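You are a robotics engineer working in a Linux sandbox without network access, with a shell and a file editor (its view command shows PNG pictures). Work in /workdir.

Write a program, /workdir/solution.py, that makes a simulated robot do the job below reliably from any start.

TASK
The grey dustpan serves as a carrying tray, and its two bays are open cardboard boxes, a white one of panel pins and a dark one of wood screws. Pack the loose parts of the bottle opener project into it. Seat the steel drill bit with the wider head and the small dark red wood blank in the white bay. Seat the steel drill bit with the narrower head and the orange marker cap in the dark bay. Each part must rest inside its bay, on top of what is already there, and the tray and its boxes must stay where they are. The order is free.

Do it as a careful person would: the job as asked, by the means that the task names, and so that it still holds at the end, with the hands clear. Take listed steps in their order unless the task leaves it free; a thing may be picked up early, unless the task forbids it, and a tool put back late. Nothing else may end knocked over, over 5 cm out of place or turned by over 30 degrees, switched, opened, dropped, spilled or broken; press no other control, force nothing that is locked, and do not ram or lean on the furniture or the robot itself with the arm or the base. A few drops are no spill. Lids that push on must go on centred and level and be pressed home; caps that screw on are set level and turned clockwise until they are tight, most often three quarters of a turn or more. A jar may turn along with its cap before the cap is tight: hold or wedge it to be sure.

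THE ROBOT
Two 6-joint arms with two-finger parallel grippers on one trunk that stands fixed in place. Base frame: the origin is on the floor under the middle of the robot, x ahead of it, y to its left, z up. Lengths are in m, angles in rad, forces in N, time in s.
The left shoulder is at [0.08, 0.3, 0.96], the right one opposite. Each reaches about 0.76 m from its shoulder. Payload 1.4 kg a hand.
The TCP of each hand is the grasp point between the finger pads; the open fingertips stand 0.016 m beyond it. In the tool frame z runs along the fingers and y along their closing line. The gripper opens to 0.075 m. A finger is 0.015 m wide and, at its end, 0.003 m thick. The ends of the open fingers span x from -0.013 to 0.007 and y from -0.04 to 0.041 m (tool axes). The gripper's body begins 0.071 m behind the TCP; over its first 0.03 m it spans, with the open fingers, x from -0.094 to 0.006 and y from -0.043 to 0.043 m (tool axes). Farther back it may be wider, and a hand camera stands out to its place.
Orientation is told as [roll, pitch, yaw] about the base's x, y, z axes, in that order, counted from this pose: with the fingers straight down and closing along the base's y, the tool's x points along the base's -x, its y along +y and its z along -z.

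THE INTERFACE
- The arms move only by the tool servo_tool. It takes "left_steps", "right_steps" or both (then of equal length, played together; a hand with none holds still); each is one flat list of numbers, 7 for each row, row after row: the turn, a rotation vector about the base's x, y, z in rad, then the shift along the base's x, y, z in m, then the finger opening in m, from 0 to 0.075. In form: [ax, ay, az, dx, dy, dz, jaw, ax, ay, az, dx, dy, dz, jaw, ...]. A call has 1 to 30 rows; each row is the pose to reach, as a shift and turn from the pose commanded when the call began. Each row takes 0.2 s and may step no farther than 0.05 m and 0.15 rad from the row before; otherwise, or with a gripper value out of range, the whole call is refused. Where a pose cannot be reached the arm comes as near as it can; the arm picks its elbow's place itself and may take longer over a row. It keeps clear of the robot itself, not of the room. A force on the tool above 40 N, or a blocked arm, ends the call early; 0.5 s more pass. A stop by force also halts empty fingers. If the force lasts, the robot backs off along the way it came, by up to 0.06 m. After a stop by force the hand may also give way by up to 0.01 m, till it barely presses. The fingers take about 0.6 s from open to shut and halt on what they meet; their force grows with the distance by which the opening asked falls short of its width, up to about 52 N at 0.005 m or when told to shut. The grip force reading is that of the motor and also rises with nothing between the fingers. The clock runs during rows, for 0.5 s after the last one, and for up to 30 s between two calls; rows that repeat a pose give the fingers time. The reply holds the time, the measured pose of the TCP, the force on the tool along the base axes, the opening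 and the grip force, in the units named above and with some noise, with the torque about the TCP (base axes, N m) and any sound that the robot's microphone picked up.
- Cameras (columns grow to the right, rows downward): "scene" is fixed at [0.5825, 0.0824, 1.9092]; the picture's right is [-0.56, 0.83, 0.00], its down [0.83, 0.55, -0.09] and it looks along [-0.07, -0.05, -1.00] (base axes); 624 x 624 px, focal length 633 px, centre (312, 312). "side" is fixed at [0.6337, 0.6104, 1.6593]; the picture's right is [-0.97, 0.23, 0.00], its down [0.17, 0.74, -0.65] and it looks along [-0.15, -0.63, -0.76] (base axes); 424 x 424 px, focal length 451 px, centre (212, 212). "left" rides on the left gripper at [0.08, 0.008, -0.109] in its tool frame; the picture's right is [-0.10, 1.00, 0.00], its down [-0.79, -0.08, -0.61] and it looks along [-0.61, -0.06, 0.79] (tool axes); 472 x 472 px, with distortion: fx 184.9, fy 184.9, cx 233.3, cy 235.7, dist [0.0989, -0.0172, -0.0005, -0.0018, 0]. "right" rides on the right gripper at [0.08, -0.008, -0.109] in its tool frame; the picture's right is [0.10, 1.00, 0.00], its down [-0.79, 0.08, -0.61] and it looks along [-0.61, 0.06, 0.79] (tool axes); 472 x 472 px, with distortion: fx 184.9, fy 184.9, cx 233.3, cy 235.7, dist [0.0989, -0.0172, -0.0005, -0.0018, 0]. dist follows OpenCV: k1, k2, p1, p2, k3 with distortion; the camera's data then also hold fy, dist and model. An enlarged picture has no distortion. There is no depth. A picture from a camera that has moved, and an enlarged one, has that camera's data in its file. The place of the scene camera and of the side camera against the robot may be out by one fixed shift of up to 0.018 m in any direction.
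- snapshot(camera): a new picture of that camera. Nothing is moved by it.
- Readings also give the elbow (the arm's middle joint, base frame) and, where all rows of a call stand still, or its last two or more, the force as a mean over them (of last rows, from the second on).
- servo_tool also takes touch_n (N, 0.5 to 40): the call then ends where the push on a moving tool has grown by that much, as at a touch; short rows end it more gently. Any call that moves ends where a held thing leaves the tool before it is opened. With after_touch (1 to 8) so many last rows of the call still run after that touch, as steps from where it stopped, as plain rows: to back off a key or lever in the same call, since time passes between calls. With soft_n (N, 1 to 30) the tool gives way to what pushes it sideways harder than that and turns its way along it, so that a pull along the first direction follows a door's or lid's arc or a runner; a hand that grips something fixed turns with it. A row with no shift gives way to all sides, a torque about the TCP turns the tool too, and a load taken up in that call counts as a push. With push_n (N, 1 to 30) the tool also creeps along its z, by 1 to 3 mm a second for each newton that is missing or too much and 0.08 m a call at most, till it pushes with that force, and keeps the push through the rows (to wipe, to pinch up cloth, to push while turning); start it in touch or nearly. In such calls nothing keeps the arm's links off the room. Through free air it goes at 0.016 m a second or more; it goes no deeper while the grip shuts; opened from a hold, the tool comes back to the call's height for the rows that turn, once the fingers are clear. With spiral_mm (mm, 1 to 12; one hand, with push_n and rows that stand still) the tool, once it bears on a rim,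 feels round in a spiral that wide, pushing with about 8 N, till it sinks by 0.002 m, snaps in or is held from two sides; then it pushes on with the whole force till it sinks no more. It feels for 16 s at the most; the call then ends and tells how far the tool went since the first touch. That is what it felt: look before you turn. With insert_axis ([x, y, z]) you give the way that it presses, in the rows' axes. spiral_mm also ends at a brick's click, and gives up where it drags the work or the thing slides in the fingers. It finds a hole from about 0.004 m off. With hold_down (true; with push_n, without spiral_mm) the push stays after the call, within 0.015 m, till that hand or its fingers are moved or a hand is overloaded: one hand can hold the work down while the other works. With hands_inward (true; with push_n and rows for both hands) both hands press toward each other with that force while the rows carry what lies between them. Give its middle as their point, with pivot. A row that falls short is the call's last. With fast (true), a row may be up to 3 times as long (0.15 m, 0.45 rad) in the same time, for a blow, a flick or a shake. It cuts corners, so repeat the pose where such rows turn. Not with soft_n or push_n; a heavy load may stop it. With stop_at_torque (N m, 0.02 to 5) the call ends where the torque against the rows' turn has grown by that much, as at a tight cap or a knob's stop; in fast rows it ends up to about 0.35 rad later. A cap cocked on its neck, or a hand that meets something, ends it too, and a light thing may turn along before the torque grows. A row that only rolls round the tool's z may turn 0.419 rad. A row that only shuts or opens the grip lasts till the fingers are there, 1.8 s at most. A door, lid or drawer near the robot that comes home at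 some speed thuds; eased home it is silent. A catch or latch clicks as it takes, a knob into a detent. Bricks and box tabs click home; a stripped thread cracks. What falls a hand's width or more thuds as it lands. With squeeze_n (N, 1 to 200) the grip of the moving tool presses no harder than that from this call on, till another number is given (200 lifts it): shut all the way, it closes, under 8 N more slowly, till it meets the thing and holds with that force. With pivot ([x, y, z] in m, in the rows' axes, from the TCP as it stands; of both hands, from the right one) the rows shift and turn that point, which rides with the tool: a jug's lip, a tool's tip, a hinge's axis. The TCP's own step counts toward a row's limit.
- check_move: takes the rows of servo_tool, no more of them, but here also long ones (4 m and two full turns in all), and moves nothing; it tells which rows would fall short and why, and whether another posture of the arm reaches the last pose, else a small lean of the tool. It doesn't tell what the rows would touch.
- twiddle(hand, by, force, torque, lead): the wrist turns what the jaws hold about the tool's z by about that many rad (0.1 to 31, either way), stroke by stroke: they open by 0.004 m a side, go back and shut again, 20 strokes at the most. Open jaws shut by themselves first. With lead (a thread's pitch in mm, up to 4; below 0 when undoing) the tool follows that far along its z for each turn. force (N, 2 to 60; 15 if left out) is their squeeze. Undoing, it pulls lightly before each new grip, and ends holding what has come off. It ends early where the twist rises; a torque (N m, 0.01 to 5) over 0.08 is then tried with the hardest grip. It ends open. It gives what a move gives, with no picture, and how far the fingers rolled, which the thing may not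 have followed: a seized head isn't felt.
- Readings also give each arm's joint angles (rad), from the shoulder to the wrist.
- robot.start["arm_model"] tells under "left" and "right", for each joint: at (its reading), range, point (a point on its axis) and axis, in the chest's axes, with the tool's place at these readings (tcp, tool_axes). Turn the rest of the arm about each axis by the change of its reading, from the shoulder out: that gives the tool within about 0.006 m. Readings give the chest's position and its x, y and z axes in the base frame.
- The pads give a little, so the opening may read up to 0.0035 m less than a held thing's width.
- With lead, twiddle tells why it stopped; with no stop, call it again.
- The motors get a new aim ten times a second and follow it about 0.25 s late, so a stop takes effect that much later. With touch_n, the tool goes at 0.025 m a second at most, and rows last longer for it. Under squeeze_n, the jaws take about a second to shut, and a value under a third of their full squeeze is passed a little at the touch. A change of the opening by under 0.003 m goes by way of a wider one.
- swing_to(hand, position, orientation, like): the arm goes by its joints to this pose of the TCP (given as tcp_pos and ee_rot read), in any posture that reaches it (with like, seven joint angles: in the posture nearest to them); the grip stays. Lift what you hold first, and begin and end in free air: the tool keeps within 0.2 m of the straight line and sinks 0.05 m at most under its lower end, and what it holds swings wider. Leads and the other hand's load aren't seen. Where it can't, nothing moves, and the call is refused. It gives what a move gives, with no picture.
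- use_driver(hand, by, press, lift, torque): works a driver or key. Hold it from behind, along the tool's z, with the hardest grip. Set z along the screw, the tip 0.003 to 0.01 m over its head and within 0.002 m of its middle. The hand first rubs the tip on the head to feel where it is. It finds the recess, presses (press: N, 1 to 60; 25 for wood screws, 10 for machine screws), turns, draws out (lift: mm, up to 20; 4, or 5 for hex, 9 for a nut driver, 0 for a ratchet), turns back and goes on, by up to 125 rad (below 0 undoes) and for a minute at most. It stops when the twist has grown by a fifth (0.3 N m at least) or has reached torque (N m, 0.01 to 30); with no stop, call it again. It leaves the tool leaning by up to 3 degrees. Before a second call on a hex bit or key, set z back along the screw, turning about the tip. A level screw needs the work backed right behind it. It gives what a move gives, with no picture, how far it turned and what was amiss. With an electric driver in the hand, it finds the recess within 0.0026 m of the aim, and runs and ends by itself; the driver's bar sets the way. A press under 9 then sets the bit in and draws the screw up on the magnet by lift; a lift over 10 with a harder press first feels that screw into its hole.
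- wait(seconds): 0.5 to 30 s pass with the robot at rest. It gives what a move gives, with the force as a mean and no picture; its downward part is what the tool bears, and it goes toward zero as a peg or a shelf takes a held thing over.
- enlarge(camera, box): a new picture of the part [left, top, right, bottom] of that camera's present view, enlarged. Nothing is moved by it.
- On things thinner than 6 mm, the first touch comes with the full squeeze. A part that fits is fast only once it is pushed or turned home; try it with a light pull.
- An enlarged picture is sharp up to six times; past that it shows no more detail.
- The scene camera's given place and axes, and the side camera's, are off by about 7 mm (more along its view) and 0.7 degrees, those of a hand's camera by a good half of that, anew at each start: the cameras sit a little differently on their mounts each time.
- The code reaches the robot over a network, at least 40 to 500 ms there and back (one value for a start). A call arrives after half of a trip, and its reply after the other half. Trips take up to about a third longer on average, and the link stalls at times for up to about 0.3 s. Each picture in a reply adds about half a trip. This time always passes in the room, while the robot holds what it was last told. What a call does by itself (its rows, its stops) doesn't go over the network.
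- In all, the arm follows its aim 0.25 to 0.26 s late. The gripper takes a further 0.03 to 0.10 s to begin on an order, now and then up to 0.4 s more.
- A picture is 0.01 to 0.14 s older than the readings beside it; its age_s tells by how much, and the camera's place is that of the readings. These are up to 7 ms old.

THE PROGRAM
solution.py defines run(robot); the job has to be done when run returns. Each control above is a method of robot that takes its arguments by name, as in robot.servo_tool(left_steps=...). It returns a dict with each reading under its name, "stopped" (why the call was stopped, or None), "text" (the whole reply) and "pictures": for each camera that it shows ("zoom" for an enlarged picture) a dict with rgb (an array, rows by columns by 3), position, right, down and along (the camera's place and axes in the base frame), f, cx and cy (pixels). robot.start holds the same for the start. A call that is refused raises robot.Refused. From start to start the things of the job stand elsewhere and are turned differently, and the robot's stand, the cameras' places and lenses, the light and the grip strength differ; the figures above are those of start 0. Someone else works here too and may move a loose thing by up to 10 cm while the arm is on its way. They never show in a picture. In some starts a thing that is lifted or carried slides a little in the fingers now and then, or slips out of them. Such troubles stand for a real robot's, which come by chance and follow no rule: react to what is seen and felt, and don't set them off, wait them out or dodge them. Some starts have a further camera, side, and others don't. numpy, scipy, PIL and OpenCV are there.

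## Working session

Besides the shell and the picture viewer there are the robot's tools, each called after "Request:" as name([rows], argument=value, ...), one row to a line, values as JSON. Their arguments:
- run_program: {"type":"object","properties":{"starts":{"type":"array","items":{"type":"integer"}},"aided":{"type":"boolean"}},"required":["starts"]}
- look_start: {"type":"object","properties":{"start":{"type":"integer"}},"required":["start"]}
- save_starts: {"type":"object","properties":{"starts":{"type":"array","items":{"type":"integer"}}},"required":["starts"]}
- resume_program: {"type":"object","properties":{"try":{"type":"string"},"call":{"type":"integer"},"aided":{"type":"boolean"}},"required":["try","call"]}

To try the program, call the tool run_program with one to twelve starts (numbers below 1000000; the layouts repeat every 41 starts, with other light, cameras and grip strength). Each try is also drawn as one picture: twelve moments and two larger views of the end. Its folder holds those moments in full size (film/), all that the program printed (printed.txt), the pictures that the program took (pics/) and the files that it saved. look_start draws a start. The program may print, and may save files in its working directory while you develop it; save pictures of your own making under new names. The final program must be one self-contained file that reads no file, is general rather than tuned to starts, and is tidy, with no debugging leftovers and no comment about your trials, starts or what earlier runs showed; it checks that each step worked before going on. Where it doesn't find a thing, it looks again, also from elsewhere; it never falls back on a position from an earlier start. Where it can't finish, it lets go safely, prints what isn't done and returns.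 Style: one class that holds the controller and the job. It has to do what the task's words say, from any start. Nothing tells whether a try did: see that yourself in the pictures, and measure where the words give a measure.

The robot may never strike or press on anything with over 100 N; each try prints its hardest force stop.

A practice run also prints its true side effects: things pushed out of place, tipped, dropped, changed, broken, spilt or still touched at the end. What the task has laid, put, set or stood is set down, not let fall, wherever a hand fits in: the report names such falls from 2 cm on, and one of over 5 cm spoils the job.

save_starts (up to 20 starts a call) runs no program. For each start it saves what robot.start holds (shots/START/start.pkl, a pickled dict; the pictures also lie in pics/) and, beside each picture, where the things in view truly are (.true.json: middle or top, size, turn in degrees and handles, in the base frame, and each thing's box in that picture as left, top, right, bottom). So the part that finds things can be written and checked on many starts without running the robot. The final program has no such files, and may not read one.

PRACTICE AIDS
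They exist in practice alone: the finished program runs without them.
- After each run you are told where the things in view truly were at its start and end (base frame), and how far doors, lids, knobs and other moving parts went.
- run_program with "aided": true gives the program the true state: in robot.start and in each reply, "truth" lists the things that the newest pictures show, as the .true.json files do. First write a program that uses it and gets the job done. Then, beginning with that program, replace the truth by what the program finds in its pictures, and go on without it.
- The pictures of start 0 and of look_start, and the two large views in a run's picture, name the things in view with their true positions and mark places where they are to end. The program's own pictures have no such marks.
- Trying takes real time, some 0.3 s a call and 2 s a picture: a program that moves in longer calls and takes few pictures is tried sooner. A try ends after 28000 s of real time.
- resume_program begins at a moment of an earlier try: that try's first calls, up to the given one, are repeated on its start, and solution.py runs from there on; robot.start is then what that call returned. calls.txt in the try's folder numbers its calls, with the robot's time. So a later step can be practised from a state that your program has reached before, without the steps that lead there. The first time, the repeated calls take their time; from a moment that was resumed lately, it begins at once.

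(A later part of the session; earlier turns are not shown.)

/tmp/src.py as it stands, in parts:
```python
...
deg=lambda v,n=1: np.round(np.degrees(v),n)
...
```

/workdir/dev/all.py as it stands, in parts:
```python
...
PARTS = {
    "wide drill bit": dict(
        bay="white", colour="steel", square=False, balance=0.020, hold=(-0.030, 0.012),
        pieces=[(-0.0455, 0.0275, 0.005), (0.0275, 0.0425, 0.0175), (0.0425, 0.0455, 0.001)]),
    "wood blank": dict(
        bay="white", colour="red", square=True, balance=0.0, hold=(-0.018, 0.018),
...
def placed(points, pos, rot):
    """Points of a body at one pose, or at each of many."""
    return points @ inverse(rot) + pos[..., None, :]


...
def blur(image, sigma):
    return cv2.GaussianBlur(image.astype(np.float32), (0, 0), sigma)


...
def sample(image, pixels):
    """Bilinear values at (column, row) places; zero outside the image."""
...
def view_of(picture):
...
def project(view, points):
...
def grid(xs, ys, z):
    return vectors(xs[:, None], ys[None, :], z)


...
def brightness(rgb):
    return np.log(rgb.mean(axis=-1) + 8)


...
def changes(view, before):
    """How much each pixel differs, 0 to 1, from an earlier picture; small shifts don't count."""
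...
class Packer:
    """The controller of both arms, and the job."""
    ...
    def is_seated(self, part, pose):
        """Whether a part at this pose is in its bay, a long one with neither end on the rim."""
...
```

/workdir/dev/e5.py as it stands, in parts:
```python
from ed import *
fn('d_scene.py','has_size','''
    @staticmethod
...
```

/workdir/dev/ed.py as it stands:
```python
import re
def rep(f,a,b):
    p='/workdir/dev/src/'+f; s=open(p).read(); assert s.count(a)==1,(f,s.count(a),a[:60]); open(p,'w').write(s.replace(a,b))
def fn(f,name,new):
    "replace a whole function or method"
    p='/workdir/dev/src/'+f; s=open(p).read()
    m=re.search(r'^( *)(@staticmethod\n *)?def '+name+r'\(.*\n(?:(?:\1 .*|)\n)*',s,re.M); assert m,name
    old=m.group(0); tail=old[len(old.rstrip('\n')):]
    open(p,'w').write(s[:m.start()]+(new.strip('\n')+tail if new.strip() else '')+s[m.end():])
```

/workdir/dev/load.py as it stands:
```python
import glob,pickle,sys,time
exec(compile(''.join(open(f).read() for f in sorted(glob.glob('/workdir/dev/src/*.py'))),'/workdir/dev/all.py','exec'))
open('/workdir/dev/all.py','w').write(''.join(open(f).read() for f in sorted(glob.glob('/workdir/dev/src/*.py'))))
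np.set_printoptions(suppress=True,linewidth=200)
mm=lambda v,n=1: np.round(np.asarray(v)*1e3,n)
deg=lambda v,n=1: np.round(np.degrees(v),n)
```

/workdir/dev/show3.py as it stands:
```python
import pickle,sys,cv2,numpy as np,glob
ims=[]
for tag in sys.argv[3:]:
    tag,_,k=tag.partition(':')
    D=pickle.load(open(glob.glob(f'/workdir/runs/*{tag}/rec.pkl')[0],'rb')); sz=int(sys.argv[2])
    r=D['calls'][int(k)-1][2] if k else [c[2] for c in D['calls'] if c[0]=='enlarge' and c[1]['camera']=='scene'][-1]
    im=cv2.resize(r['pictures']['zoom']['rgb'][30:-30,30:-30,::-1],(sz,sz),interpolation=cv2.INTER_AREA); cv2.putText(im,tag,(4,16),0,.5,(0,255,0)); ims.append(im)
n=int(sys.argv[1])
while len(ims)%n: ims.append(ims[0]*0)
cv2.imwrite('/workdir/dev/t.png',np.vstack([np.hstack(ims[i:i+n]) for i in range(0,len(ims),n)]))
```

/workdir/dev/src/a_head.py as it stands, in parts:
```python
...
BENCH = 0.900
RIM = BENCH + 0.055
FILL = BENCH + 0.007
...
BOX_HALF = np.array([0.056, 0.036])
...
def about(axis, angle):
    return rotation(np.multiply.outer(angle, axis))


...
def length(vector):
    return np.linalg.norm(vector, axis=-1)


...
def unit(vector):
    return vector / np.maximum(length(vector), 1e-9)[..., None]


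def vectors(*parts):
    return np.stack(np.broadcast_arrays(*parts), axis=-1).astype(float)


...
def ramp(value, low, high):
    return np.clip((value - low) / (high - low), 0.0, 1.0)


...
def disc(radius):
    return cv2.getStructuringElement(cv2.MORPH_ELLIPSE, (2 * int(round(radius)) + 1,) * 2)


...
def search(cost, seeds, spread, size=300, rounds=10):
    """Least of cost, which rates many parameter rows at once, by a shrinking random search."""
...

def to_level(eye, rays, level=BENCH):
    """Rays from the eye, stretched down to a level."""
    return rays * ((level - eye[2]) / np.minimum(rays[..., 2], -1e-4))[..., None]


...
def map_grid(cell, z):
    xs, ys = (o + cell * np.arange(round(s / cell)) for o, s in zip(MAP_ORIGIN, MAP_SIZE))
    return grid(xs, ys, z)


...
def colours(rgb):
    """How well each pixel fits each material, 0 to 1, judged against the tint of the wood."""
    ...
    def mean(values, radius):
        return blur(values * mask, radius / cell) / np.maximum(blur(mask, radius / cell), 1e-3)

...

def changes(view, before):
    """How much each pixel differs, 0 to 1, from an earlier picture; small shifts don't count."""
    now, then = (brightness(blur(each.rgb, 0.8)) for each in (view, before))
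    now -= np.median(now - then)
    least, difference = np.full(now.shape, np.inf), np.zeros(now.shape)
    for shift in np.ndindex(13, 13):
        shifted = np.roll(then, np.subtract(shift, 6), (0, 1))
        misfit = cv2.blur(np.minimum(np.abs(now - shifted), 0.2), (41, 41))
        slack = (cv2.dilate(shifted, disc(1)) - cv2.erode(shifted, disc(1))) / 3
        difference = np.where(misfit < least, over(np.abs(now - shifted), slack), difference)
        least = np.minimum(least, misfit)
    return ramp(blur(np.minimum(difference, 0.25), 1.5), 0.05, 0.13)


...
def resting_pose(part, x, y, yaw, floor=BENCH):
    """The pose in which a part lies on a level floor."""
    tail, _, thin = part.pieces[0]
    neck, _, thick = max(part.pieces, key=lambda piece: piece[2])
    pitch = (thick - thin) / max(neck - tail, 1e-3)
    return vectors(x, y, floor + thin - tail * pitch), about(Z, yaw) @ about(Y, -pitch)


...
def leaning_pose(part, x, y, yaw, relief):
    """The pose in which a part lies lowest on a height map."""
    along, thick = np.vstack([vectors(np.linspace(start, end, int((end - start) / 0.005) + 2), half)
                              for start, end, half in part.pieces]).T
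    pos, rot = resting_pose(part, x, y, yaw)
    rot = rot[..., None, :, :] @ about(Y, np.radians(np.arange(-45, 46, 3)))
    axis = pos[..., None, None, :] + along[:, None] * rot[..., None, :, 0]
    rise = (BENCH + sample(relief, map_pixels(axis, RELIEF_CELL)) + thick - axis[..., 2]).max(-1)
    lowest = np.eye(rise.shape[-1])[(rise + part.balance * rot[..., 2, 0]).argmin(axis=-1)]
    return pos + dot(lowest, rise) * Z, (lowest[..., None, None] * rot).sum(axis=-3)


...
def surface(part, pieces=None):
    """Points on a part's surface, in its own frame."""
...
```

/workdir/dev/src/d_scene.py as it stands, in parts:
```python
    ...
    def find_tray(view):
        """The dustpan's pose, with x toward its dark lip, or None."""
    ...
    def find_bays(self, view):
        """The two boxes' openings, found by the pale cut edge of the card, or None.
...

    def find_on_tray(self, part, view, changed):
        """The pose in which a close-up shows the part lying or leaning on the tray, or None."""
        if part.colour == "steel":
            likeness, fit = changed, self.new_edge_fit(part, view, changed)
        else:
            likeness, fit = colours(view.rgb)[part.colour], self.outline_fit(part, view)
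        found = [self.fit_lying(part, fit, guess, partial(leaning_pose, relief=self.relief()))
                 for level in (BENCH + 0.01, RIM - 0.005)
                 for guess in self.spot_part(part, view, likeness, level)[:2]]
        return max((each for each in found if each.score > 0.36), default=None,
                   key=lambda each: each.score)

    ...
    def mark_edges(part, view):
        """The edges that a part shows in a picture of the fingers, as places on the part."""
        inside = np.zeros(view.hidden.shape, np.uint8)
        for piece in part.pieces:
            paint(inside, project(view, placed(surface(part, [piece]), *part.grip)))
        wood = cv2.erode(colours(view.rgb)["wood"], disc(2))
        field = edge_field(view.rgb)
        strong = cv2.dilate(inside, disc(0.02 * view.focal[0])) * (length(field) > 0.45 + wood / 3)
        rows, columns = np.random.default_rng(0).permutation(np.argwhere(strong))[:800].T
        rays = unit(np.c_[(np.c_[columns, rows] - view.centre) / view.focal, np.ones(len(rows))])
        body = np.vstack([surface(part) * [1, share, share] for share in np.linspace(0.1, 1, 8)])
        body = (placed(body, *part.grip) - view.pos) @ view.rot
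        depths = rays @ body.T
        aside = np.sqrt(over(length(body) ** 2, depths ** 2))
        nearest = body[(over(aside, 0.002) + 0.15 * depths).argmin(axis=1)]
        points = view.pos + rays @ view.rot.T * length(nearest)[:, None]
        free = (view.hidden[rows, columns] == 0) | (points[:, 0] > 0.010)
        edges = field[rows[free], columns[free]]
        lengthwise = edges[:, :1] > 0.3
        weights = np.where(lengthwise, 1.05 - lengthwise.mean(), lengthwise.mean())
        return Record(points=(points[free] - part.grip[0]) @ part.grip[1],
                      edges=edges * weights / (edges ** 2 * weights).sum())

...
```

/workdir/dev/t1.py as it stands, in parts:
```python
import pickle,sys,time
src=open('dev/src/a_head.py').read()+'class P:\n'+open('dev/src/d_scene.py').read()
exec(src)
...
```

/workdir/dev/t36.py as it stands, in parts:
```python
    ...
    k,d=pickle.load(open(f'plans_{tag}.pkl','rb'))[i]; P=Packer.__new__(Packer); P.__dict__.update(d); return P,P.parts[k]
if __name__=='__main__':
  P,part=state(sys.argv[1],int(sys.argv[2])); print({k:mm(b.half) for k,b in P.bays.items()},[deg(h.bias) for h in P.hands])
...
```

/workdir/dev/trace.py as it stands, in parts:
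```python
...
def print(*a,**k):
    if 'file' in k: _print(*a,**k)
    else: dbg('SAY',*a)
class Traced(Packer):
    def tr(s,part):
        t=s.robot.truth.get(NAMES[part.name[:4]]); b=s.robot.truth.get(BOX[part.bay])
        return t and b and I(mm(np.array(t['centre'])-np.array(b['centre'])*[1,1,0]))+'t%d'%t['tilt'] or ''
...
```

```bash
cd /workdir/dev; cat > tr.py <<'E'
# per-call trace: tr.py TAG hand part from to
from load import *
NAMES={'wide':'35 mm Forstner bit','wood':'red hardwood blank','narr':'20 mm Forstner bit','mark':'orange marker cap'}
D=pickle.load(open(glob.glob(f'../runs/*{sys.argv[1]}/rec.pkl')[0],'rb')); h=sys.argv[2]; T={}; aim=np.array(D['start'][h+'_tcp_pos'])
I=lambda v:'['+' '.join('%d'%round(x) for x in np.ravel(v))+']'
for i,(n,kw,r) in enumerate(D['calls'],1):
    new={t['name']:t for t in r.get('truth') or []}; T.update(new)
    if h+'_steps' in kw: aim=aim+kw[h+'_steps'][-4:-1]
    if int(sys.argv[4])<=i<=int(sys.argv[5]) and h+'_steps' in kw:
        b='box of panel pins' if sys.argv[3] in('wide','wood') else 'box of wood screws'; p=np.array(r[h+'_tcp_pos'])
        print(i,len(kw[h+'_steps'])//7,'step',I(mm(kw[h+'_steps'][-4:-1])),'tcp',I(mm(p)),'-aim',I(mm(p-aim)),'w',mm(r[h+'_gripper_width']),'F',I(r[h+'_force']),'part',I(mm(T[NAMES[sys.argv[3]]]['centre'])),'box',I(mm(T[b]['centre'][:2])),'' if b in new else 'old')
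E
python3 tr.py 018_start46 right narr 286 295; echo; python3 tr.py 018_start50 left wide 92 100; python3 tr.py 018_start50 left wood 198 217; echo;  python3 tr.py 018_start42 left wide 78 90
```

```text
286 1 step [-2 -4 0] tcp [610 -90 960] -aim [4 19 15] w 8.4 F [7 4 5] part [617 -95 948] box [620 -115] 
287 1 step [-2 -3 0] tcp [610 -90 959] -aim [6 22 15] w 8.4 F [8 5 4] part [617 -95 948] box [620 -115] 
288 1 step [-2 -3 0] tcp [608 -91 959] -aim [6 24 15] w 8.4 F [3 5 2] part [615 -95 948] box [620 -115] 
289 2 step [-1 -5 -8] tcp [607 -92 959] -aim [6 28 22] w 8.4 F [-1 3 2] part [614 -96 948] box [620 -115] 
290 3 step [0 0 0] tcp [607 -115 948] -aim [6 5 11] w 15.2 F [-6 -2 -1] part [613 -93 942] box [620 -115] 
291 18 step [-44 -11 -28] tcp [597 -119 954] -aim [39 12 46] w 14.9 F [-3 -1 4] part [612 -93 941] box [619 -115] 
292 12 step [2 0 84] tcp [560 -130 994] -aim [1 1 1] w 15.2 F [-3 0 -2] part [584 -94 941] box [593 -115] 
293 17 step [-279 -250 18] tcp [281 -381 1010] -aim [1 0 0] w 15.2 F [3 1 1] part [584 -94 941] box [593 -115] 

92 1 step [-4 3 0] tcp [576 81 960] -aim [6 -3 6] w 8.8 F [5 -4 3] part [574 61 964] box [570 50] 
93 1 step [-3 3 0] tcp [574 83 960] -aim [8 -4 6] w 8.8 F [6 -3 3] part [572 62 964] box [570 50] 
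94 3 step [-2 -1 -12] tcp [574 83 959] -aim [9 -3 17] w 8.8 F [-8 5 -2] part [571 62 963] box [570 50] 
95 3 step [-2 -2 -12] tcp [574 82 959] -aim [11 -2 28] w 8.8 F [0 0 4] part [571 62 963] box [570 50] 
96 3 step [0 0 0] tcp [570 77 950] -aim [8 -7 19] w 16.1 F [-1 0 2] part [566 62 950] box [570 50] 
97 11 step [-11 1 49] tcp [553 82 976] -aim [2 -4 -4] w 15.8 F [1 0 0] part [552 61 957] box [570 51] 
98 2 step [0 0 11] tcp [551 83 985] -aim [1 -2 -6] w 15.8 F [1 -1 -1] part [553 61 957] box [570 51] 
99 22 step [-270 294 19] tcp [284 381 1011] -aim [4 1 1] w 15.8 F [4 0 3] part [559 75 942] box [570 51] 
198 1 step [0 1 0] tcp [582 65 982] -aim [0 0 2] w 21.6 F [-4 1 -2] part [578 38 982] box [570 51] 
201 3 step [1 -1 -12] tcp [582 65 972] -aim [-1 1 4] w 21.6 F [-3 1 -1] part [579 39 972] box [570 51] 
202 3 step [0 -1 -12] tcp [584 63 962] -aim [0 0 6] w 21.6 F [-1 0 1] part [581 38 962] box [570 51] 
203 3 step [-1 -1 -12] tcp [584 62 953] -aim [2 0 9] w 21.6 F [-9 3 -2] part [581 37 953] box [570 51] 
204 3 step [-2 0 -12] tcp [584 59 947] -aim [4 -2 16] w 21.6 F [-1 1 3] part [580 33 947] box [570 51] 
205 2 step [-2 1 -8] tcp [583 59 946] -aim [5 -3 23] w 21.6 F [4 -1 8] part [580 33 947] box [570 51] 
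206 23 step [-37 15 -12] tcp [569 60 944] -aim [28 -18 33] w 21.6 F [7 -3 7] part [562 33 942] box [570 51] 
207 7 step [40 -14 84] tcp [581 63 1006] -aim [0 0 11] w 21.6 F [-6 1 -2] part [556 44 957] box [556 58] 
208 3 step [2 1 -12] tcp [576 65 976] -aim [-7 1 -7] w 21.6 F [-11 3 -5] part [572 39 977] box [556 58] 
209 2 step [6 -1 4] tcp [587 62 990] -aim [-2 -1 2] w 21.6 F [-9 2 -3] part [584 35 991] box [556 58] 
210 1 step [-4 2 0] tcp [586 64 988] -aim [0 -2 1] w 21.6 F [7 -2 4] part [582 37 990] box [556 58] 
211 2 step [-2 0 -5] tcp [583 65 985] -aim [-1 -1 3] w 21.6 F [1 -1 1] part [580 39 986] box [556 58] 
214 3 step [0 -1 -12] tcp [583 64 974] -aim [-1 0 4] w 21.6 F [-9 3 -3] part [580 39 975] box [556 58] 
215 3 step [0 -1 -12] tcp [584 63 972] -aim [0 0 14] w 21.6 F [4 -1 4] part [581 38 972] box [556 58] 
216 3 step [-1 -1 -12] tcp [584 61 971] -aim [2 -1 25] w 21.6 F [6 0 8] part [581 36 972] box [556 58] 
217 12 step [-12 4 8] tcp [577 64 968] -aim [6 -3 14] w 21.6 F [7 -2 5] part [571 40 968] box [556 58] 

78 2 step [-2 -9 0] tcp [619 -21 986] -aim [-3 2 -13] w 8.9 F [-9 5 -5] part [622 -31 972] box [622 -37] 
79 1 step [4 0 0] tcp [622 -23 986] -aim [-4 1 -13] w 8.9 F [-7 4 -2] part [625 -33 972] box [622 -37] 
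80 3 step [1 1 -12] tcp [623 -22 984] -aim [-4 1 -4] w 8.9 F [2 0 1] part [625 -33 970] box [622 -37] 
81 3 step [0 1 -12] tcp [625 -22 983] -aim [-3 -1 8] w 8.9 F [4 -2 3] part [627 -34 970] box [622 -37] 
82 3 step [-1 2 -12] tcp [628 -22 982] -aim [1 -4 19] w 8.9 F [4 -1 4] part [629 -35 970] box [622 -37] 
83 2 step [-4 4 0] tcp [628 -23 982] -aim [5 -7 19] w 8.9 F [6 -5 6] part [629 -36 969] box [622 -37] 
84 2 step [-4 4 0] tcp [626 -20 983] -aim [6 -9 19] w 8.9 F [2 -2 2] part [627 -34 969] box [622 -37] 
85 3 step [-2 2 -12] tcp [626 -20 982] -aim [8 -10 29] w 8.9 F [1 -2 4] part [627 -34 969] box [622 -37] 
86 3 step [0 0 0] tcp [619 -22 974] -aim [1 -11 22] w 16.0 F [-7 1 0] part [624 -29 955] box [622 -37] 
87 11 step [-12 14 47] tcp [603 -4 987] -aim [-3 -7 -13] w 15.8 F [5 -4 -1] part [617 -25 940] box [622 -37] 
88 3 step [-1 1 15] tcp [604 1 1005] -aim [-1 -3 -10] w 15.8 F [10 -5 3] part [617 -25 940] box [622 -37] 
89 25 step [-324 375 -5] tcp [283 378 1010] -aim [3 -1 0] w 15.8 F [3 1 1] part [617 -25 940] box [622 -37] 
```

```bash
cd /workdir/dev; python3 tr.py 018_start42 left wide 56 78; grep -h 'steer.*t[0-9]' ../runs/01[678]*/dbg.txt | sed 's/.*lead \[\([-0-9]*\)\] \[.* \([0-9]*\)\]t.*/\1 \2/' | awk '$2>965{printf "%s ",$1}'; echo; grep -h 'steer.*t[0-9]' ../runs/01[67]*/dbg.txt | sed 's/.*lead \[\([-0-9]*\)\] \[.* \([0-9]*\)\]t.*/\1 \2/' | awk '$2<=965{printf "%s ",$1}'
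```

```text
56 1 step [1 1 0] tcp [575 114 921] -aim [0 -2 8] w 26.2 F [-9 2 -1] part [588 108 912] box [620 -50] 
57 1 step [1 1 0] tcp [575 114 921] -aim [0 -2 8] w 26.2 F [-7 3 -1] part [588 108 912] box [620 -50] 
58 1 step [1 1 0] tcp [575 114 921] -aim [-1 -3 7] w 26.2 F [-15 5 -2] part [588 108 912] box [620 -50] 
59 3 step [0 0 0] tcp [576 114 922] -aim [0 -3 8] w 8.9 F [-7 1 0] part [586 108 912] box [620 -50] 
61 7 step [2 -1 48] tcp [575 117 946] -aim [-3 0 -16] w 8.9 F [-2 0 -4] part [585 110 935] box [620 -50] 
63 3 step [0 0 0] tcp [574 116 951] -aim [-4 0 -11] w 9.4 F [-8 3 -4] part [584 111 941] box [620 -50] 
64 13 step [121 43 37] tcp [694 158 991] -aim [-5 -1 -8] w 9.4 F [-16 3 -5] part [699 144 978] box [620 -50] 
65 3 step [0 0 0] tcp [695 158 992] -aim [-5 -1 -7] w 8.9 F [-1 0 -1] part [700 143 978] box [620 -50] 
68 9 step [-79 -199 1] tcp [617 -37 986] -aim [-3 3 -13] w 8.9 F [10 -6 1] part [620 -47 971] box [620 -50] 
69 1 step [3 -4 0] tcp [621 -39 989] -aim [-2 4 -10] w 8.9 F [6 -3 0] part [624 -49 975] box [620 -50] 
70 1 step [-1 -1 0] tcp [620 -41 989] -aim [-2 3 -11] w 8.9 F [3 -2 0] part [623 -51 975] box [620 -50] 
73 4 step [3 19 0] tcp [620 -35 983] -aim [-5 -10 -17] w 8.9 F [10 -8 1] part [620 -49 967] box [620 -49] 
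74 4 step [4 16 0] tcp [623 -26 984] -aim [-6 -16 -15] w 8.9 F [8 -6 -1] part [623 -41 969] box [621 -42] 
75 2 step [1 7 0] tcp [626 -16 985] -aim [-4 -13 -14] w 8.9 F [-4 0 -3] part [627 -31 971] box [622 -37] 
76 1 step [-1 -3 0] tcp [629 -10 986] -aim [1 -4 -13] w 8.9 F [2 -1 -2] part [631 -24 971] box [622 -37] 
77 2 step [-5 -9 0] tcp [625 -12 985] -aim [1 2 -14] w 8.9 F [-7 4 -5] part [627 -22 971] box [622 -37] 
78 2 step [-2 -9 0] tcp [619 -21 986] -aim [-3 2 -13] w 8.9 F [-9 5 -5] part [622 -31 972] box [622 -37] 
-5 5 1 5 -6 2 -1 4 -2 6 -7 4 -7 3 0 5 -14 1 -2 4 -1 -1 -6 3 -3 4 1 5 -3 4 -10 6 -1 -12 3 -2 3 -16 -10 0 2 -8 2 -4 5 -9 0 -11 -11 3 -5 -8 -1 -5 0 2 3 2 5 6 3 2 3 1 2 1 1 
-2 5 3 6 -5 7 1 2 -7 6 0 5 -8 5 0 5 -4 6 2 4 -3 4 3 5 -6 8 2 10 -3 4 1 6 -2 2 -1 4 -15 3 0 8 -5 2 -2 4 
```

```bash
cd /workdir; python3 dev/show3.py 3 500 018_start42 018_start46 018_start50; grep -h 'fitT \(wide\|narr\)' runs/018*/dbg.txt | cut -c1-42 | tr '\n' ';'
```

```text
#95   fitT wide 0.31 [3 47 949] [0.3 40.5 ;#95   fitT wide 0.21 [-6 -58 915] [-8.0 -6;#95   fitT wide 0.31 [-1 44 946] [-3.4 37.;#95   fitT wide 0.23 [-14 -43 952] [-16.3 ;#256   fitT narr 0.05 [-24 -87 908] [-19.5;#256   fitT narr 0.22 [-13 23 943] [-8.0 4;#256   fitT narr 0.03 [-42 -63 933] [-37.7;#256   fitT narr 0.22 [-13 23 943] [-8.0 4;#99   fitT wide 0.19 [0 26 946] [0.1 5.4 2;#99   fitT wide 0.20 [7 24 944] [7.2 3.3 2;#299   fitT narr 0.21 [11 -44 944] [-9.7 -;#299   fitT narr 0.30 [-20 -8 940] [-41.2 ;#299   fitT narr 0.27 [26 -4 924] [5.0 -25;#299   fitT narr 0.22 [10 -40 945] [-10.8 ;#105   fitT wide 0.22 [-17 26 946] [-18.5 ;#105   fitT wide 0.22 [-17 26 946] [-18.3 ;#453   fitT narr 0.22 [-6 9 933] [-2.7 -5.;#453   fitT narr 0.18 [-7 14 945] [-3.6 -0;
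```

View /workdir/dev/t.png

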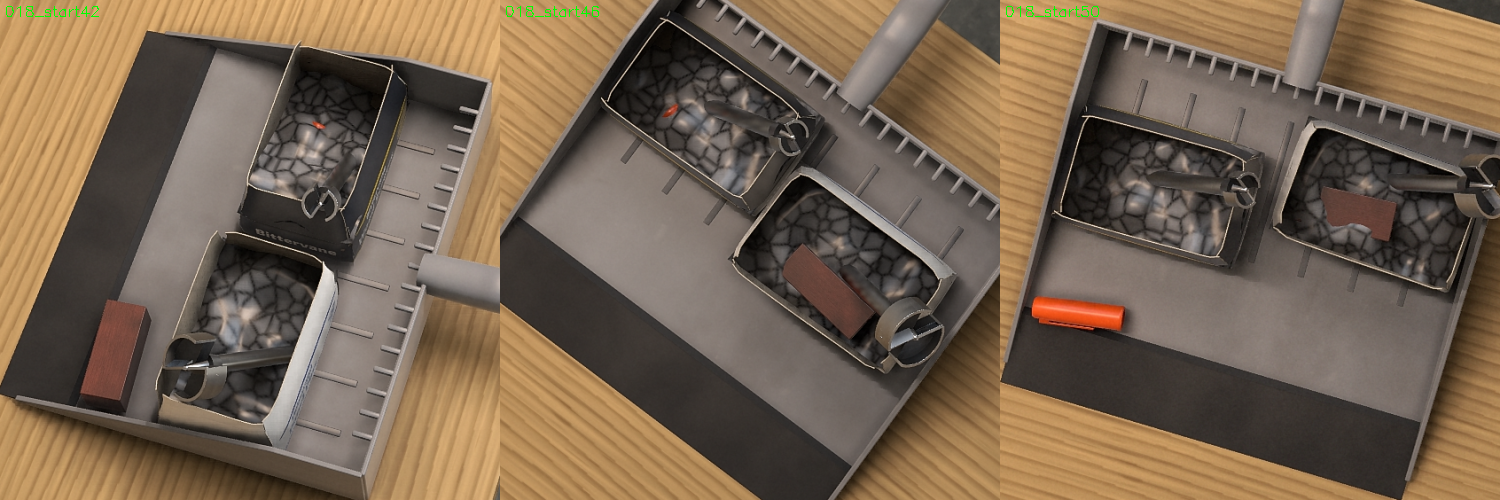

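```bash
cd /workdir/dev; cat > collect6.py <<'E'
# before/after tray close-ups for each bit that came to lie on the tray
import pickle,glob,sys,numpy as np
NAMES={'wide drill bit':('35 mm Forstner bit','box of panel pins'),'narrow drill bit':('20 mm Forstner bit','box of wood screws')}
for f in sorted(glob.glob(f'../runs/{sys.argv[1]}_*/rec.pkl')):
    D=pickle.load(open(f,'rb')); C=D['calls']; T={}; S=[]; out=[]
    for i,c in enumerate(C):
        T.update({t['name']:t for t in c[2].get('truth') or []})
        if c[0]=='enlarge' and C[i-1][0]=='snapshot' and C[i-1][1]['camera']=='scene' and (not S or c[1]['box']==S[0][3]): S.append((C[i-1][2]['pictures']['scene'],c[2]['pictures']['zoom'],dict(T),c[1]['box']))
    for name,(n,b) in NAMES.items():
        last=None; before=S[0][1]
        for s in S:
            rel=np.array(s[2][n]['centre'])-np.array(s[2][b]['centre'])*[1,1,0]; on=np.all(np.abs(np.array(s[2][n]['centre'])-s[2]['dustpan']['centre']-[.06,0,0])[:2]<[.11,.125])
            if not on: before=s[1]; last=None
            elif last is None: out.append(dict(name=name,whole=S[0][0],before=before,after=s[1],rel=rel,tilt=s[2][n]['tilt'],tag=f[8:-8].replace('_start','/'))); last=rel
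    pickle.dump(out,open(f'ontray_{f[8:-8]}.pkl','wb'))
E
for r in 015 016 017 018; do python3 collect6.py $r; done; cat > t38.py <<'E'
from load import *
def cases(pat='*'):
    for f in sorted(glob.glob(f'ontray_{pat}.pkl')): yield from pickle.load(open(f,'rb'))
def changes2(view,before):
    now, then = (brightness(blur(each.rgb, 0.8)) for each in (view, before))
    now, then = (x-blur(x,2.5) for x in (now,then))
    least, matched = np.full(now.shape, np.inf,'f'), then
    for shift in np.ndindex(13, 13):
        shifted = np.roll(then, np.subtract(shift, 6), (0, 1))
        misfit = cv2.blur(np.minimum(np.abs(now - shifted), 0.1), (41, 41))
        matched=np.where(misfit<least,shifted,matched); least=np.minimum(least,misfit)
    return blur((now-matched)**2,2)/(blur(now**2+matched**2,2)+.03**2)
if __name__=='__main__':
  ims=[]
  for c in cases():
    if c['rel'][2]>.93 or c['tag'] in('017/53','016/43'):
        v,b=view_of(c['after']),view_of(c['before']); P=Packer.__new__(Packer); P.tray=P.find_tray(view_of(c['whole'])); bay=P.find_bays(b)[PARTS[c['name']]['bay']]
        uv=project(v,placed(grid(np.arange(-150,150)*.00055,np.arange(-90,90)*.00055,0),bay.pos,bay.rot))
        ims.append(np.vstack([sample(x,uv) for x in (v.rgb[...,::-1]*1.4,changes(v,b)[...,None]*np.ones(3)*255,changes2(v,b)[...,None]*np.ones(3)*255)]))
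  cv2.imwrite('t.png',np.hstack(ims))
E
python3 t38.py
```

```text
[ WARN:0@22.230] global loadsave.cpp:1063 imwrite_ Unsupported depth image for selected encoder is fallbacked to CV_8U.
```

View /workdir/dev/t.png

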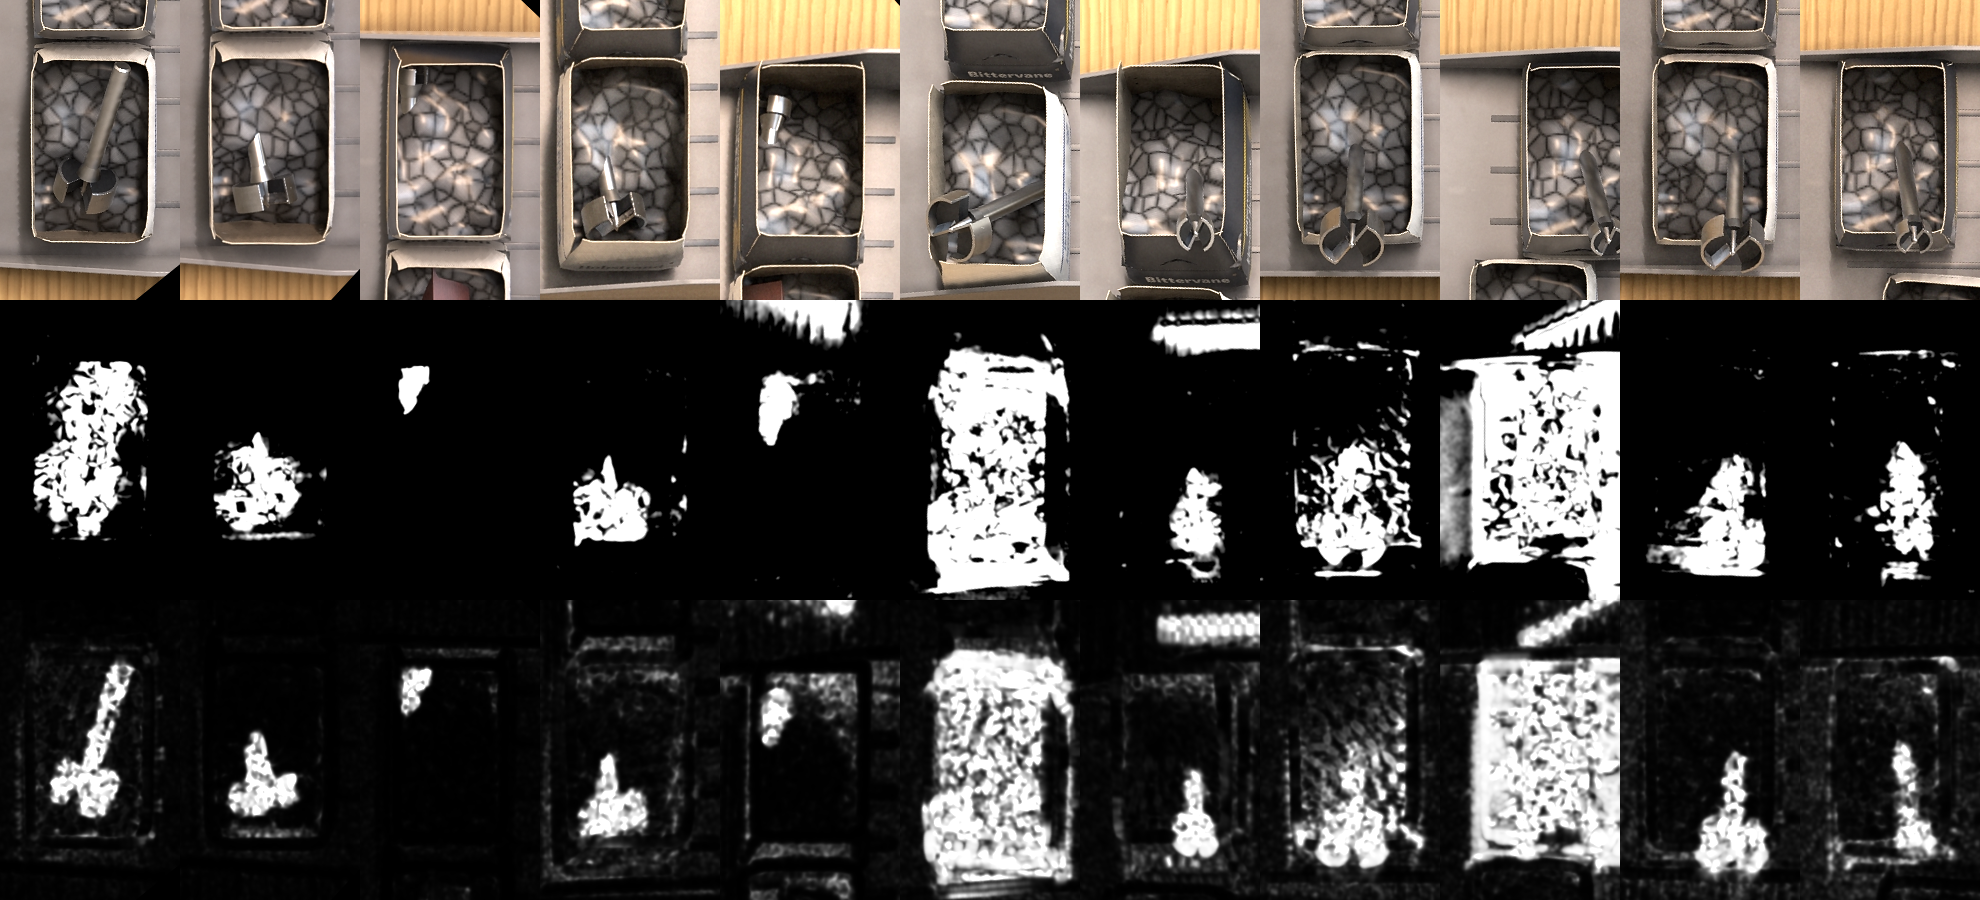

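```bash
cd /workdir/dev; python3 - <<'E'
from ed import *
fn('a_head.py','changes','''
def changes(view, before):
    """How far the fine pattern differs, 0 to 1, from an earlier picture; shifts don't count."""
    levels = [brightness(blur(each.rgb, 0.8)) for each in (view, before)]
    coarse = [np.uint8(255 * ramp(level - blur(level, 20), -1, 1)) for level in levels]
    flow = cv2.DISOpticalFlow_create(cv2.DISOPTICAL_FLOW_PRESET_MEDIUM).calc(*coarse, None)
    flow = cv2.resize(ndimage.median_filter(flow[4::8, 4::8], (7, 7, 1)), flow.shape[1::-1])
    now, then = (level - blur(level, 2.5) for level in levels)
    then = sample(then, flow + vectors(*np.indices(now.shape)[::-1]))
    return ramp(blur((now - then) ** 2, 2) / (blur(now ** 2 + then ** 2, 2) + 0.03 ** 2), 0.25, 0.6)
''')
fn('a_head.py','is_over','''
def is_over(points, frame, half):
    """Whether each point lies over the rectangle around a frame's middle."""
    return np.all(np.abs((points - frame.pos) @ frame.rot)[..., :2] < half, axis=-1)
''')
rep('a_head.py','np.arange(-45, 46, 3)','np.arange(-51, 52, 3)')
fn('d_scene.py','new_edge_fit','')
fn('d_scene.py','find_on_tray','''
    def find_on_tray(self, part, view):
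        """The pose in which a close-up shows the part lying or leaning on the tray, or None.

        Steel doesn't stand out there by its colour, only by the pattern that it has covered.
        """
        shares, relief = colours(view.rgb), self.relief()
        shown = shares[part.colour]
        if part.colour == "steel":
            shown = changes(view, part.tray_before) * ramp(blur(shown, 3), 0.0, 0.3)
        pieces = [np.vstack([surface(part, [piece])[::3] * [1, share, share] for share in (0.5, 1)])
                  for piece in part.pieces[:2]]

        def cost(trial):
            pose, total = leaning_pose(part, *trial.T, relief), 0
            for points in (placed(piece, *pose) for piece in pieces):
                agreement = 2 * sample(shown, project(view, points)) - 1
                total = total - (agreement * self.in_sight(points, view.pos)).mean(axis=1)
            return total / len(pieces)

        ground = map_grid(0.002, RIM - 0.015)
        places = ground[sample(cv2.erode(shown, disc(3)), project(view, ground)) > 0.5]
        if len(places) == 0:
            return None
        rng = np.random.default_rng(0)
        seeds = rng.choice(places, 3000) + rng.normal(size=(3000, 3)) * [0.006, 0.006, 10]
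        place, least = search(cost, seeds[np.argsort(cost(seeds))[:30]], [0.005, 0.005, 0.2])
        pos, rot = leaning_pose(part, *place, relief)
        self.dbg = Record(pos=pos, rot=rot, score=-least, shown=shown)
        return Record(pos=pos, rot=rot) if least < -0.45 else None

    def in_sight(self, points, eye):
        """How surely, 0 to 1, points aren't hidden by a box's wall or among what it holds."""
        at_rim = eye + to_level(eye, points - eye, RIM)
        seen = np.ones(points.shape[:-1])
        for bay in self.bays.values():
            uncovered = is_over(at_rim, bay, bay.half) * ramp(points[..., 2] - FILL, 0.005, 0.02)
            seen = np.where(is_over(points, bay, BOX_HALF) & (points[..., 2] < RIM), uncovered, seen)
        return seen
''')
E
cat > t39.py <<'E'
from t38 import *
ims=[]; rest=[]
for c in cases(*sys.argv[1:2]):
    v,b=view_of(c['after']),view_of(c['before']); P=Packer.__new__(Packer); P.tray=P.find_tray(view_of(c['whole'])); P.bays=P.find_bays(v) or P.find_bays(b)
    part=Record(name=c['name'],tray_before=b,**PARTS[c['name']]); bay=P.bays[part.bay]; P.dbg=None; t=time.time(); P.find_on_tray(part,v); t=time.time()-t; r=P.dbg
    if r is None: rest.append('-'); continue
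    s=P.is_seated(part,r); out=c['rel'][2]>.93 or np.any(np.abs(c['rel'][:2])>[.035,.05])
    if out or (not s and r.score>.3):
        print(c['tag'],c['name'][:4],'%.2f'%r.score,s,mm(r.pos-bay.pos*[1,1,0]-c['rel'],0),90+deg(np.arcsin(r.rot[2,0]),0),c['tilt'])
        im=v.rgb[...,::-1]*1.4; uv=np.round(project(v,placed(surface(part),r.pos,r.rot))).astype(int); im[uv[:,1],uv[:,0]]=(0,255,0)
        uv=project(v,placed(grid(np.arange(-130,130)*.0006,np.arange(-80,80)*.0006,0),bay.pos,bay.rot))
        ims.append(np.vstack([sample(x,uv) for x in (im,r.shown[...,None]*np.ones(3)*255)]))
    else: rest.append('%s%.2f'%('s' if s else 'P',r.score))
print(' '.join(rest),'%.1fs'%t); cv2.imwrite('t.png',np.clip(np.hstack(ims[:11]),0,255).astype('u1'))
E
python3 t39.py
```

```text
015/10 wide 0.60 False [ 0. -0. -2.] 67.0 63
015/19 wide 0.43 False [-9. 40. 33.] 151.0 99
015/5 wide 0.40 False [ 3. 33. 33.] 151.0 99
015/6 wide 0.35 False [-5. 32. 27.] 139.0 99
015/6 narr 0.55 False [ -3. -14.  46.] 43.0 94
016/49 wide 0.52 False [-3. 32. 33.] 148.0 99
016/53 wide 0.37 False [-16.  38.  30.] 145.0 99
016/57 wide 0.35 False [-13.  37.  33.] 151.0 99
017/49 wide 0.56 False [-1. 30. 33.] 151.0 99
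017/53 wide 0.46 False [-1. 29. 26.] 136.0 99
017/53 narr 0.60 False [ -1. -21.  43.] 145.0 94
017/59 wide 0.35 False [ 4. 29. 33.] 151.0 99
018/42 wide 0.92 False [11. 33. 16.] 49.0 132
018/42 narr 0.88 False [-5. 19. 12.] 145.0 133
018/46 wide 0.73 False [-3.  4.  4.] 139.0 134
018/46 narr 1.00 False [-17.  -0.  22.] 94.0 133
018/50 wide 0.73 False [-1.  4.  5.] 139.0 134
018/50 narr 0.64 False [-1. -4. -1.] 127.0 133
P0.06 P0.24 s0.30 s0.36 P0.21 P0.22 s0.12 s0.32 s0.12 P0.20 P0.10 s0.25 P0.22 P0.06 s0.46 s0.27 s0.02 s0.15 P0.29 s0.01 P0.04 P0.17 0.6s
```

View /workdir/dev/t.png

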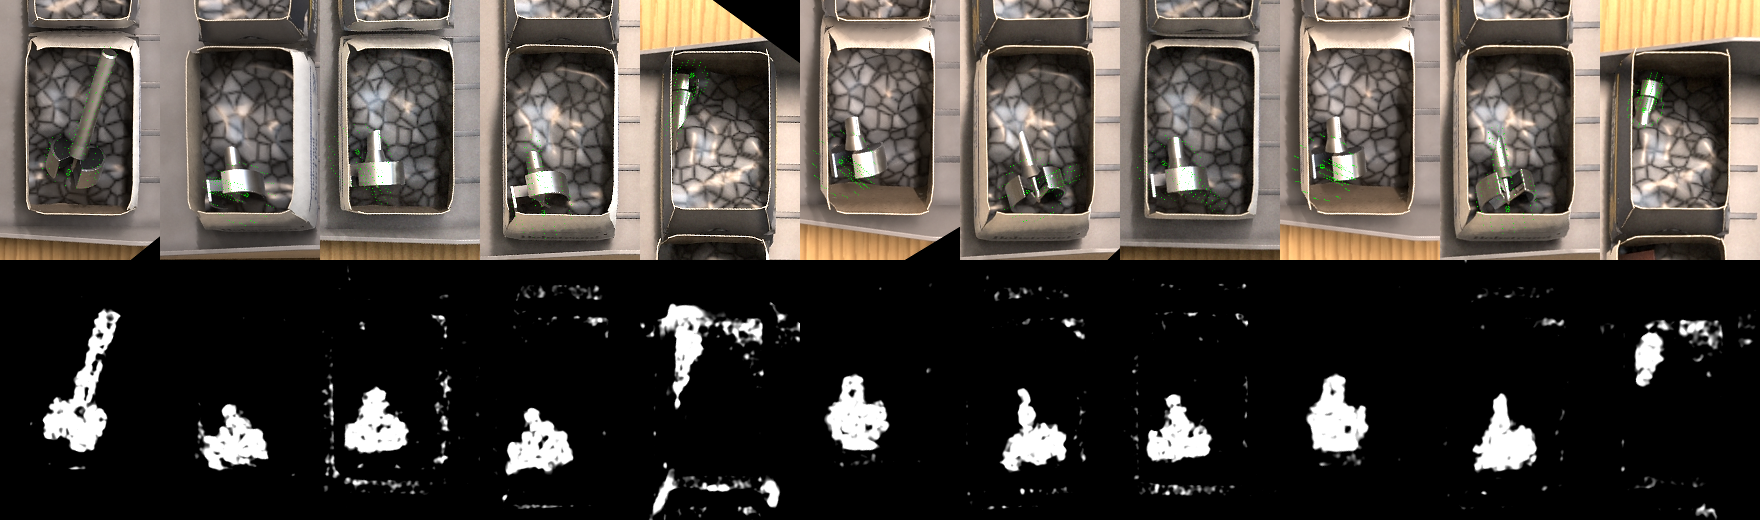

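```bash
cd /workdir/dev; python3 - <<'E'
from ed import *
fn('a_head.py','changes','''
def changes(rgb, before):
    """How far the fine pattern differs, 0 to 1, from an earlier picture's, but for small shifts."""
    levels = (brightness(blur(each, 0.8)) for each in (rgb, before))
    now, then = (level - blur(level, 2.5) for level in levels)
    least, matched = np.inf, then
    for shift in np.ndindex(9, 9):
        shifted = np.roll(then, np.subtract(shift, 4), (0, 1))
        misfit = cv2.blur(np.minimum(np.abs(now - shifted), 0.1), (41, 41))
        least, matched = np.minimum(least, misfit), np.where(misfit < least, shifted, matched)
    strength = blur(now ** 2 + matched ** 2, 2) + 0.03 ** 2
    return ramp(blur((now - matched) ** 2, 2) / strength, 0.25, 0.6)
''')
rep('a_head.py','''def to_level(''','''def rays_at(view, pixels):
    """The directions in which an enlarged picture shows these places."""
    flat = (pixels - view.centre) / view.focal
    return unit(vectors(flat[..., 0], flat[..., 1], 1)) @ view.rot.T


def to_level(''')
rep('a_head.py','''    rot = rot[..., None, :, :] @ about(Y, np.radians(np.arange(-51, 52, 3)))
''','''    rot = about(Z, yaw)[..., None, :, :] @ about(Y, np.radians(np.arange(-48, 49, 3)))
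''')
rep('a_head.py','''    pos, rot = resting_pose(part, x, y, yaw)
    rot = about''','''    pos = vectors(x, y, BENCH)
    rot = about''')
rep('d_scene.py','''        rays = unit(np.c_[(np.c_[columns, rows] - view.centre) / view.focal, np.ones(len(rows))])
''','''        rays = rays_at(view, np.c_[columns, rows])
''')
rep('d_scene.py','''        body = (placed(body, *part.grip) - view.pos) @ view.rot
''','''        body = placed(body, *part.grip) - view.pos
''')
rep('d_scene.py','view.pos + rays @ view.rot.T * length','view.pos + rays * length')
fn('d_scene.py','find_on_tray','''
    def find_on_tray(self, part, view):
        """The pose in which a close-up shows the part lying or leaning on the tray, or None.

        Steel doesn't stand out there by its colour, only by the pattern that it has covered.
        """
        shown, relief = colours(view.rgb)[part.colour], self.relief()
        if part.colour == "steel":
            shown = changes(view.rgb, self.updated(part.tray_before)) * ramp(blur(shown, 3), 0, 0.3)
        skins = [surface(part, [piece]) for piece in part.pieces[:2]]

        def cost(trial):
            pos, rot = leaning_pose(part, *trial.T, relief)
            shares = []
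            for skin in skins:
                tops = placed(skin * X, pos, rot) + np.abs(skin[:, 2]).max() * Z
                points = placed(skin[::3] * [1, 0.8, 0.8], pos, rot)
                shares.append(np.mean((2 * sample(shown, project(view, points)) - 1)
                                      * self.in_sight(points, tops[:, ::3], view.pos), axis=1))
            shares[0] *= length(np.cross(rot[..., 0], unit(pos - view.pos)))
            return -np.mean(shares, axis=0)

        pixels = np.argwhere(cv2.erode(shown, disc(3)) > 0.5)[:, ::-1]
        if len(pixels) == 0:
            return None
        rng = np.random.default_rng(0)
        seeds = view.pos + to_level(view.pos, rays_at(view, rng.choice(pixels, 4000)), RIM - 0.02)
        seeds += rng.normal(size=seeds.shape) * [0.012, 0.012, 10]
        place, least = search(cost, seeds[np.argsort(cost(seeds))[:30]], [0.005, 0.005, 0.2])
        pos, rot = leaning_pose(part, *place, relief)
        self.dbg = Record(pos=pos, rot=rot, score=-least, shown=shown)
        return Record(pos=pos, rot=rot) if least < -0.45 else None

    def updated(self, before):
        """An earlier close-up of the tray, with its boxes shifted to where they stand now."""
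        pixels = vectors(*np.indices(before.hidden.shape)[::-1])
        points = before.pos + to_level(before.pos, rays_at(before, pixels), RIM)
        for bay, old in ((self.bays[name], before.bays[name]) for name in self.bays):
            box = is_over(points, bay, BOX_HALF + 0.004)
            pixels[box] = project(before, placed((points[box] - bay.pos) @ bay.rot, old.pos, old.rot))
        return sample(before.rgb, pixels)
''')
fn('d_scene.py','in_sight','''
    def in_sight(self, points, tops, eye):
        """How surely, 0 to 1, points aren't hidden by a box's wall or among what it holds."""
        at_rim = eye + to_level(eye, points - eye, RIM)
        seen = np.ones(points.shape[:-1])
        for bay in self.bays.values():
            uncovered = is_over(at_rim, bay, bay.half) * ramp(tops[..., 2] - FILL, 0.01, 0.02)
            seen = np.where(is_over(points, bay, BOX_HALF) & (points[..., 2] < RIM), uncovered, seen)
        return seen
''')
E
sed -i 's/P.bays=P.find_bays(v) or P.find_bays(b)/b.bays=P.find_bays(b); P.bays=P.find_bays(v) or b.bays/; s/np.hstack(ims\[:11\])/np.hstack(ims[-11:])/' t39.py; python3 t39.py
```

```text
015/10 wide 0.77 True [  0.   2. -10.] 78.0 63
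015/6 narr 0.40 False [ -3. -13.  34.] 42.0 94
016/45 narr 0.35 False [-26. -47.  37.] 42.0 94Traceback (most recent call last):
  File "/workdir/dev/t39.py", line 10, in <module>
    im=v.rgb[...,::-1]*1.4; uv=np.round(project(v,placed(surface(part),r.pos,r.rot))).astype(int); im[uv[:,1],uv[:,0]]=(0,255,0)
                                                                                                   ~~^^^^^^^^^^^^^^^^^
IndexError: index 624 is out of bounds for axis 1 with size 624
```

View /workdir/dev/t.png

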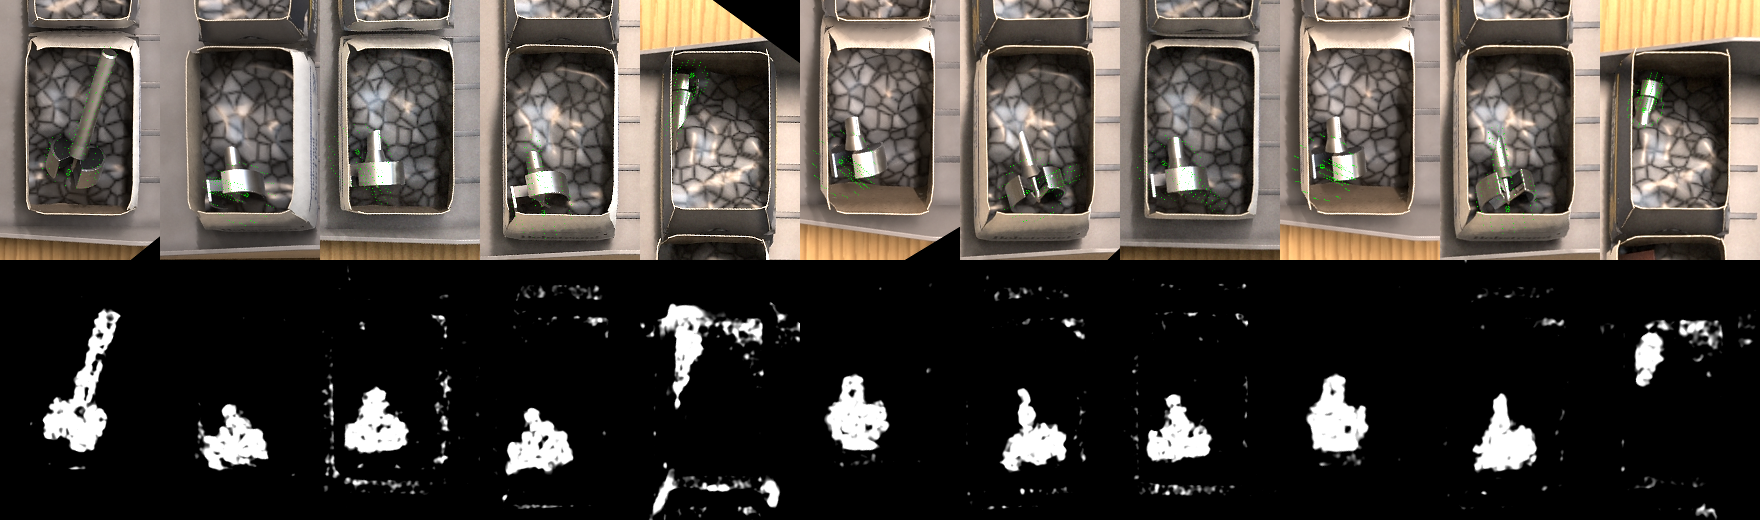

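```bash
cd /workdir/dev; sed -i 's/r.pos,r.rot))).astype(int); im/r.pos,r.rot))).astype(int).clip(0,623); im/' t39.py; python3 t39.py
```

```text
015/10 wide 0.77 True [  0.   2. -10.] 78.0 63
015/6 narr 0.40 False [ -3. -13.  34.] 42.0 94
016/45 narr 0.35 False [-26. -47.  37.] 42.0 94
017/53 narr 0.39 False [  4. -17.  34.] 42.0 94
017/59 narr 0.33 False [  0. -14.  34.] 42.0 94
018/42 wide 0.69 False [-3.  4.  6.] 60.0 132
018/42 narr 0.67 False [-2.  5.  2.] 132.0 133
018/46 wide 0.67 False [-3.  3.  4.] 138.0 134
018/46 narr 1.00 False [ 64. -24. -27.] 99.0 133
018/50 wide 0.70 False [-1.  5.  7.] 138.0 134
018/50 narr 0.93 False [  6. -42.  -1.] 60.0 133
s0.38 s0.28 s0.41 s0.32 s0.42 s0.46 s0.23 s0.37 s0.34 s0.35 s0.43 s0.34 s0.24 s0.38 s0.29 s0.29 s0.38 s0.46 s0.54 s0.36 s0.01 s0.41 s0.14 s0.32 s0.03 s0.41 s0.21 s0.45 s0.32 0.7s
```

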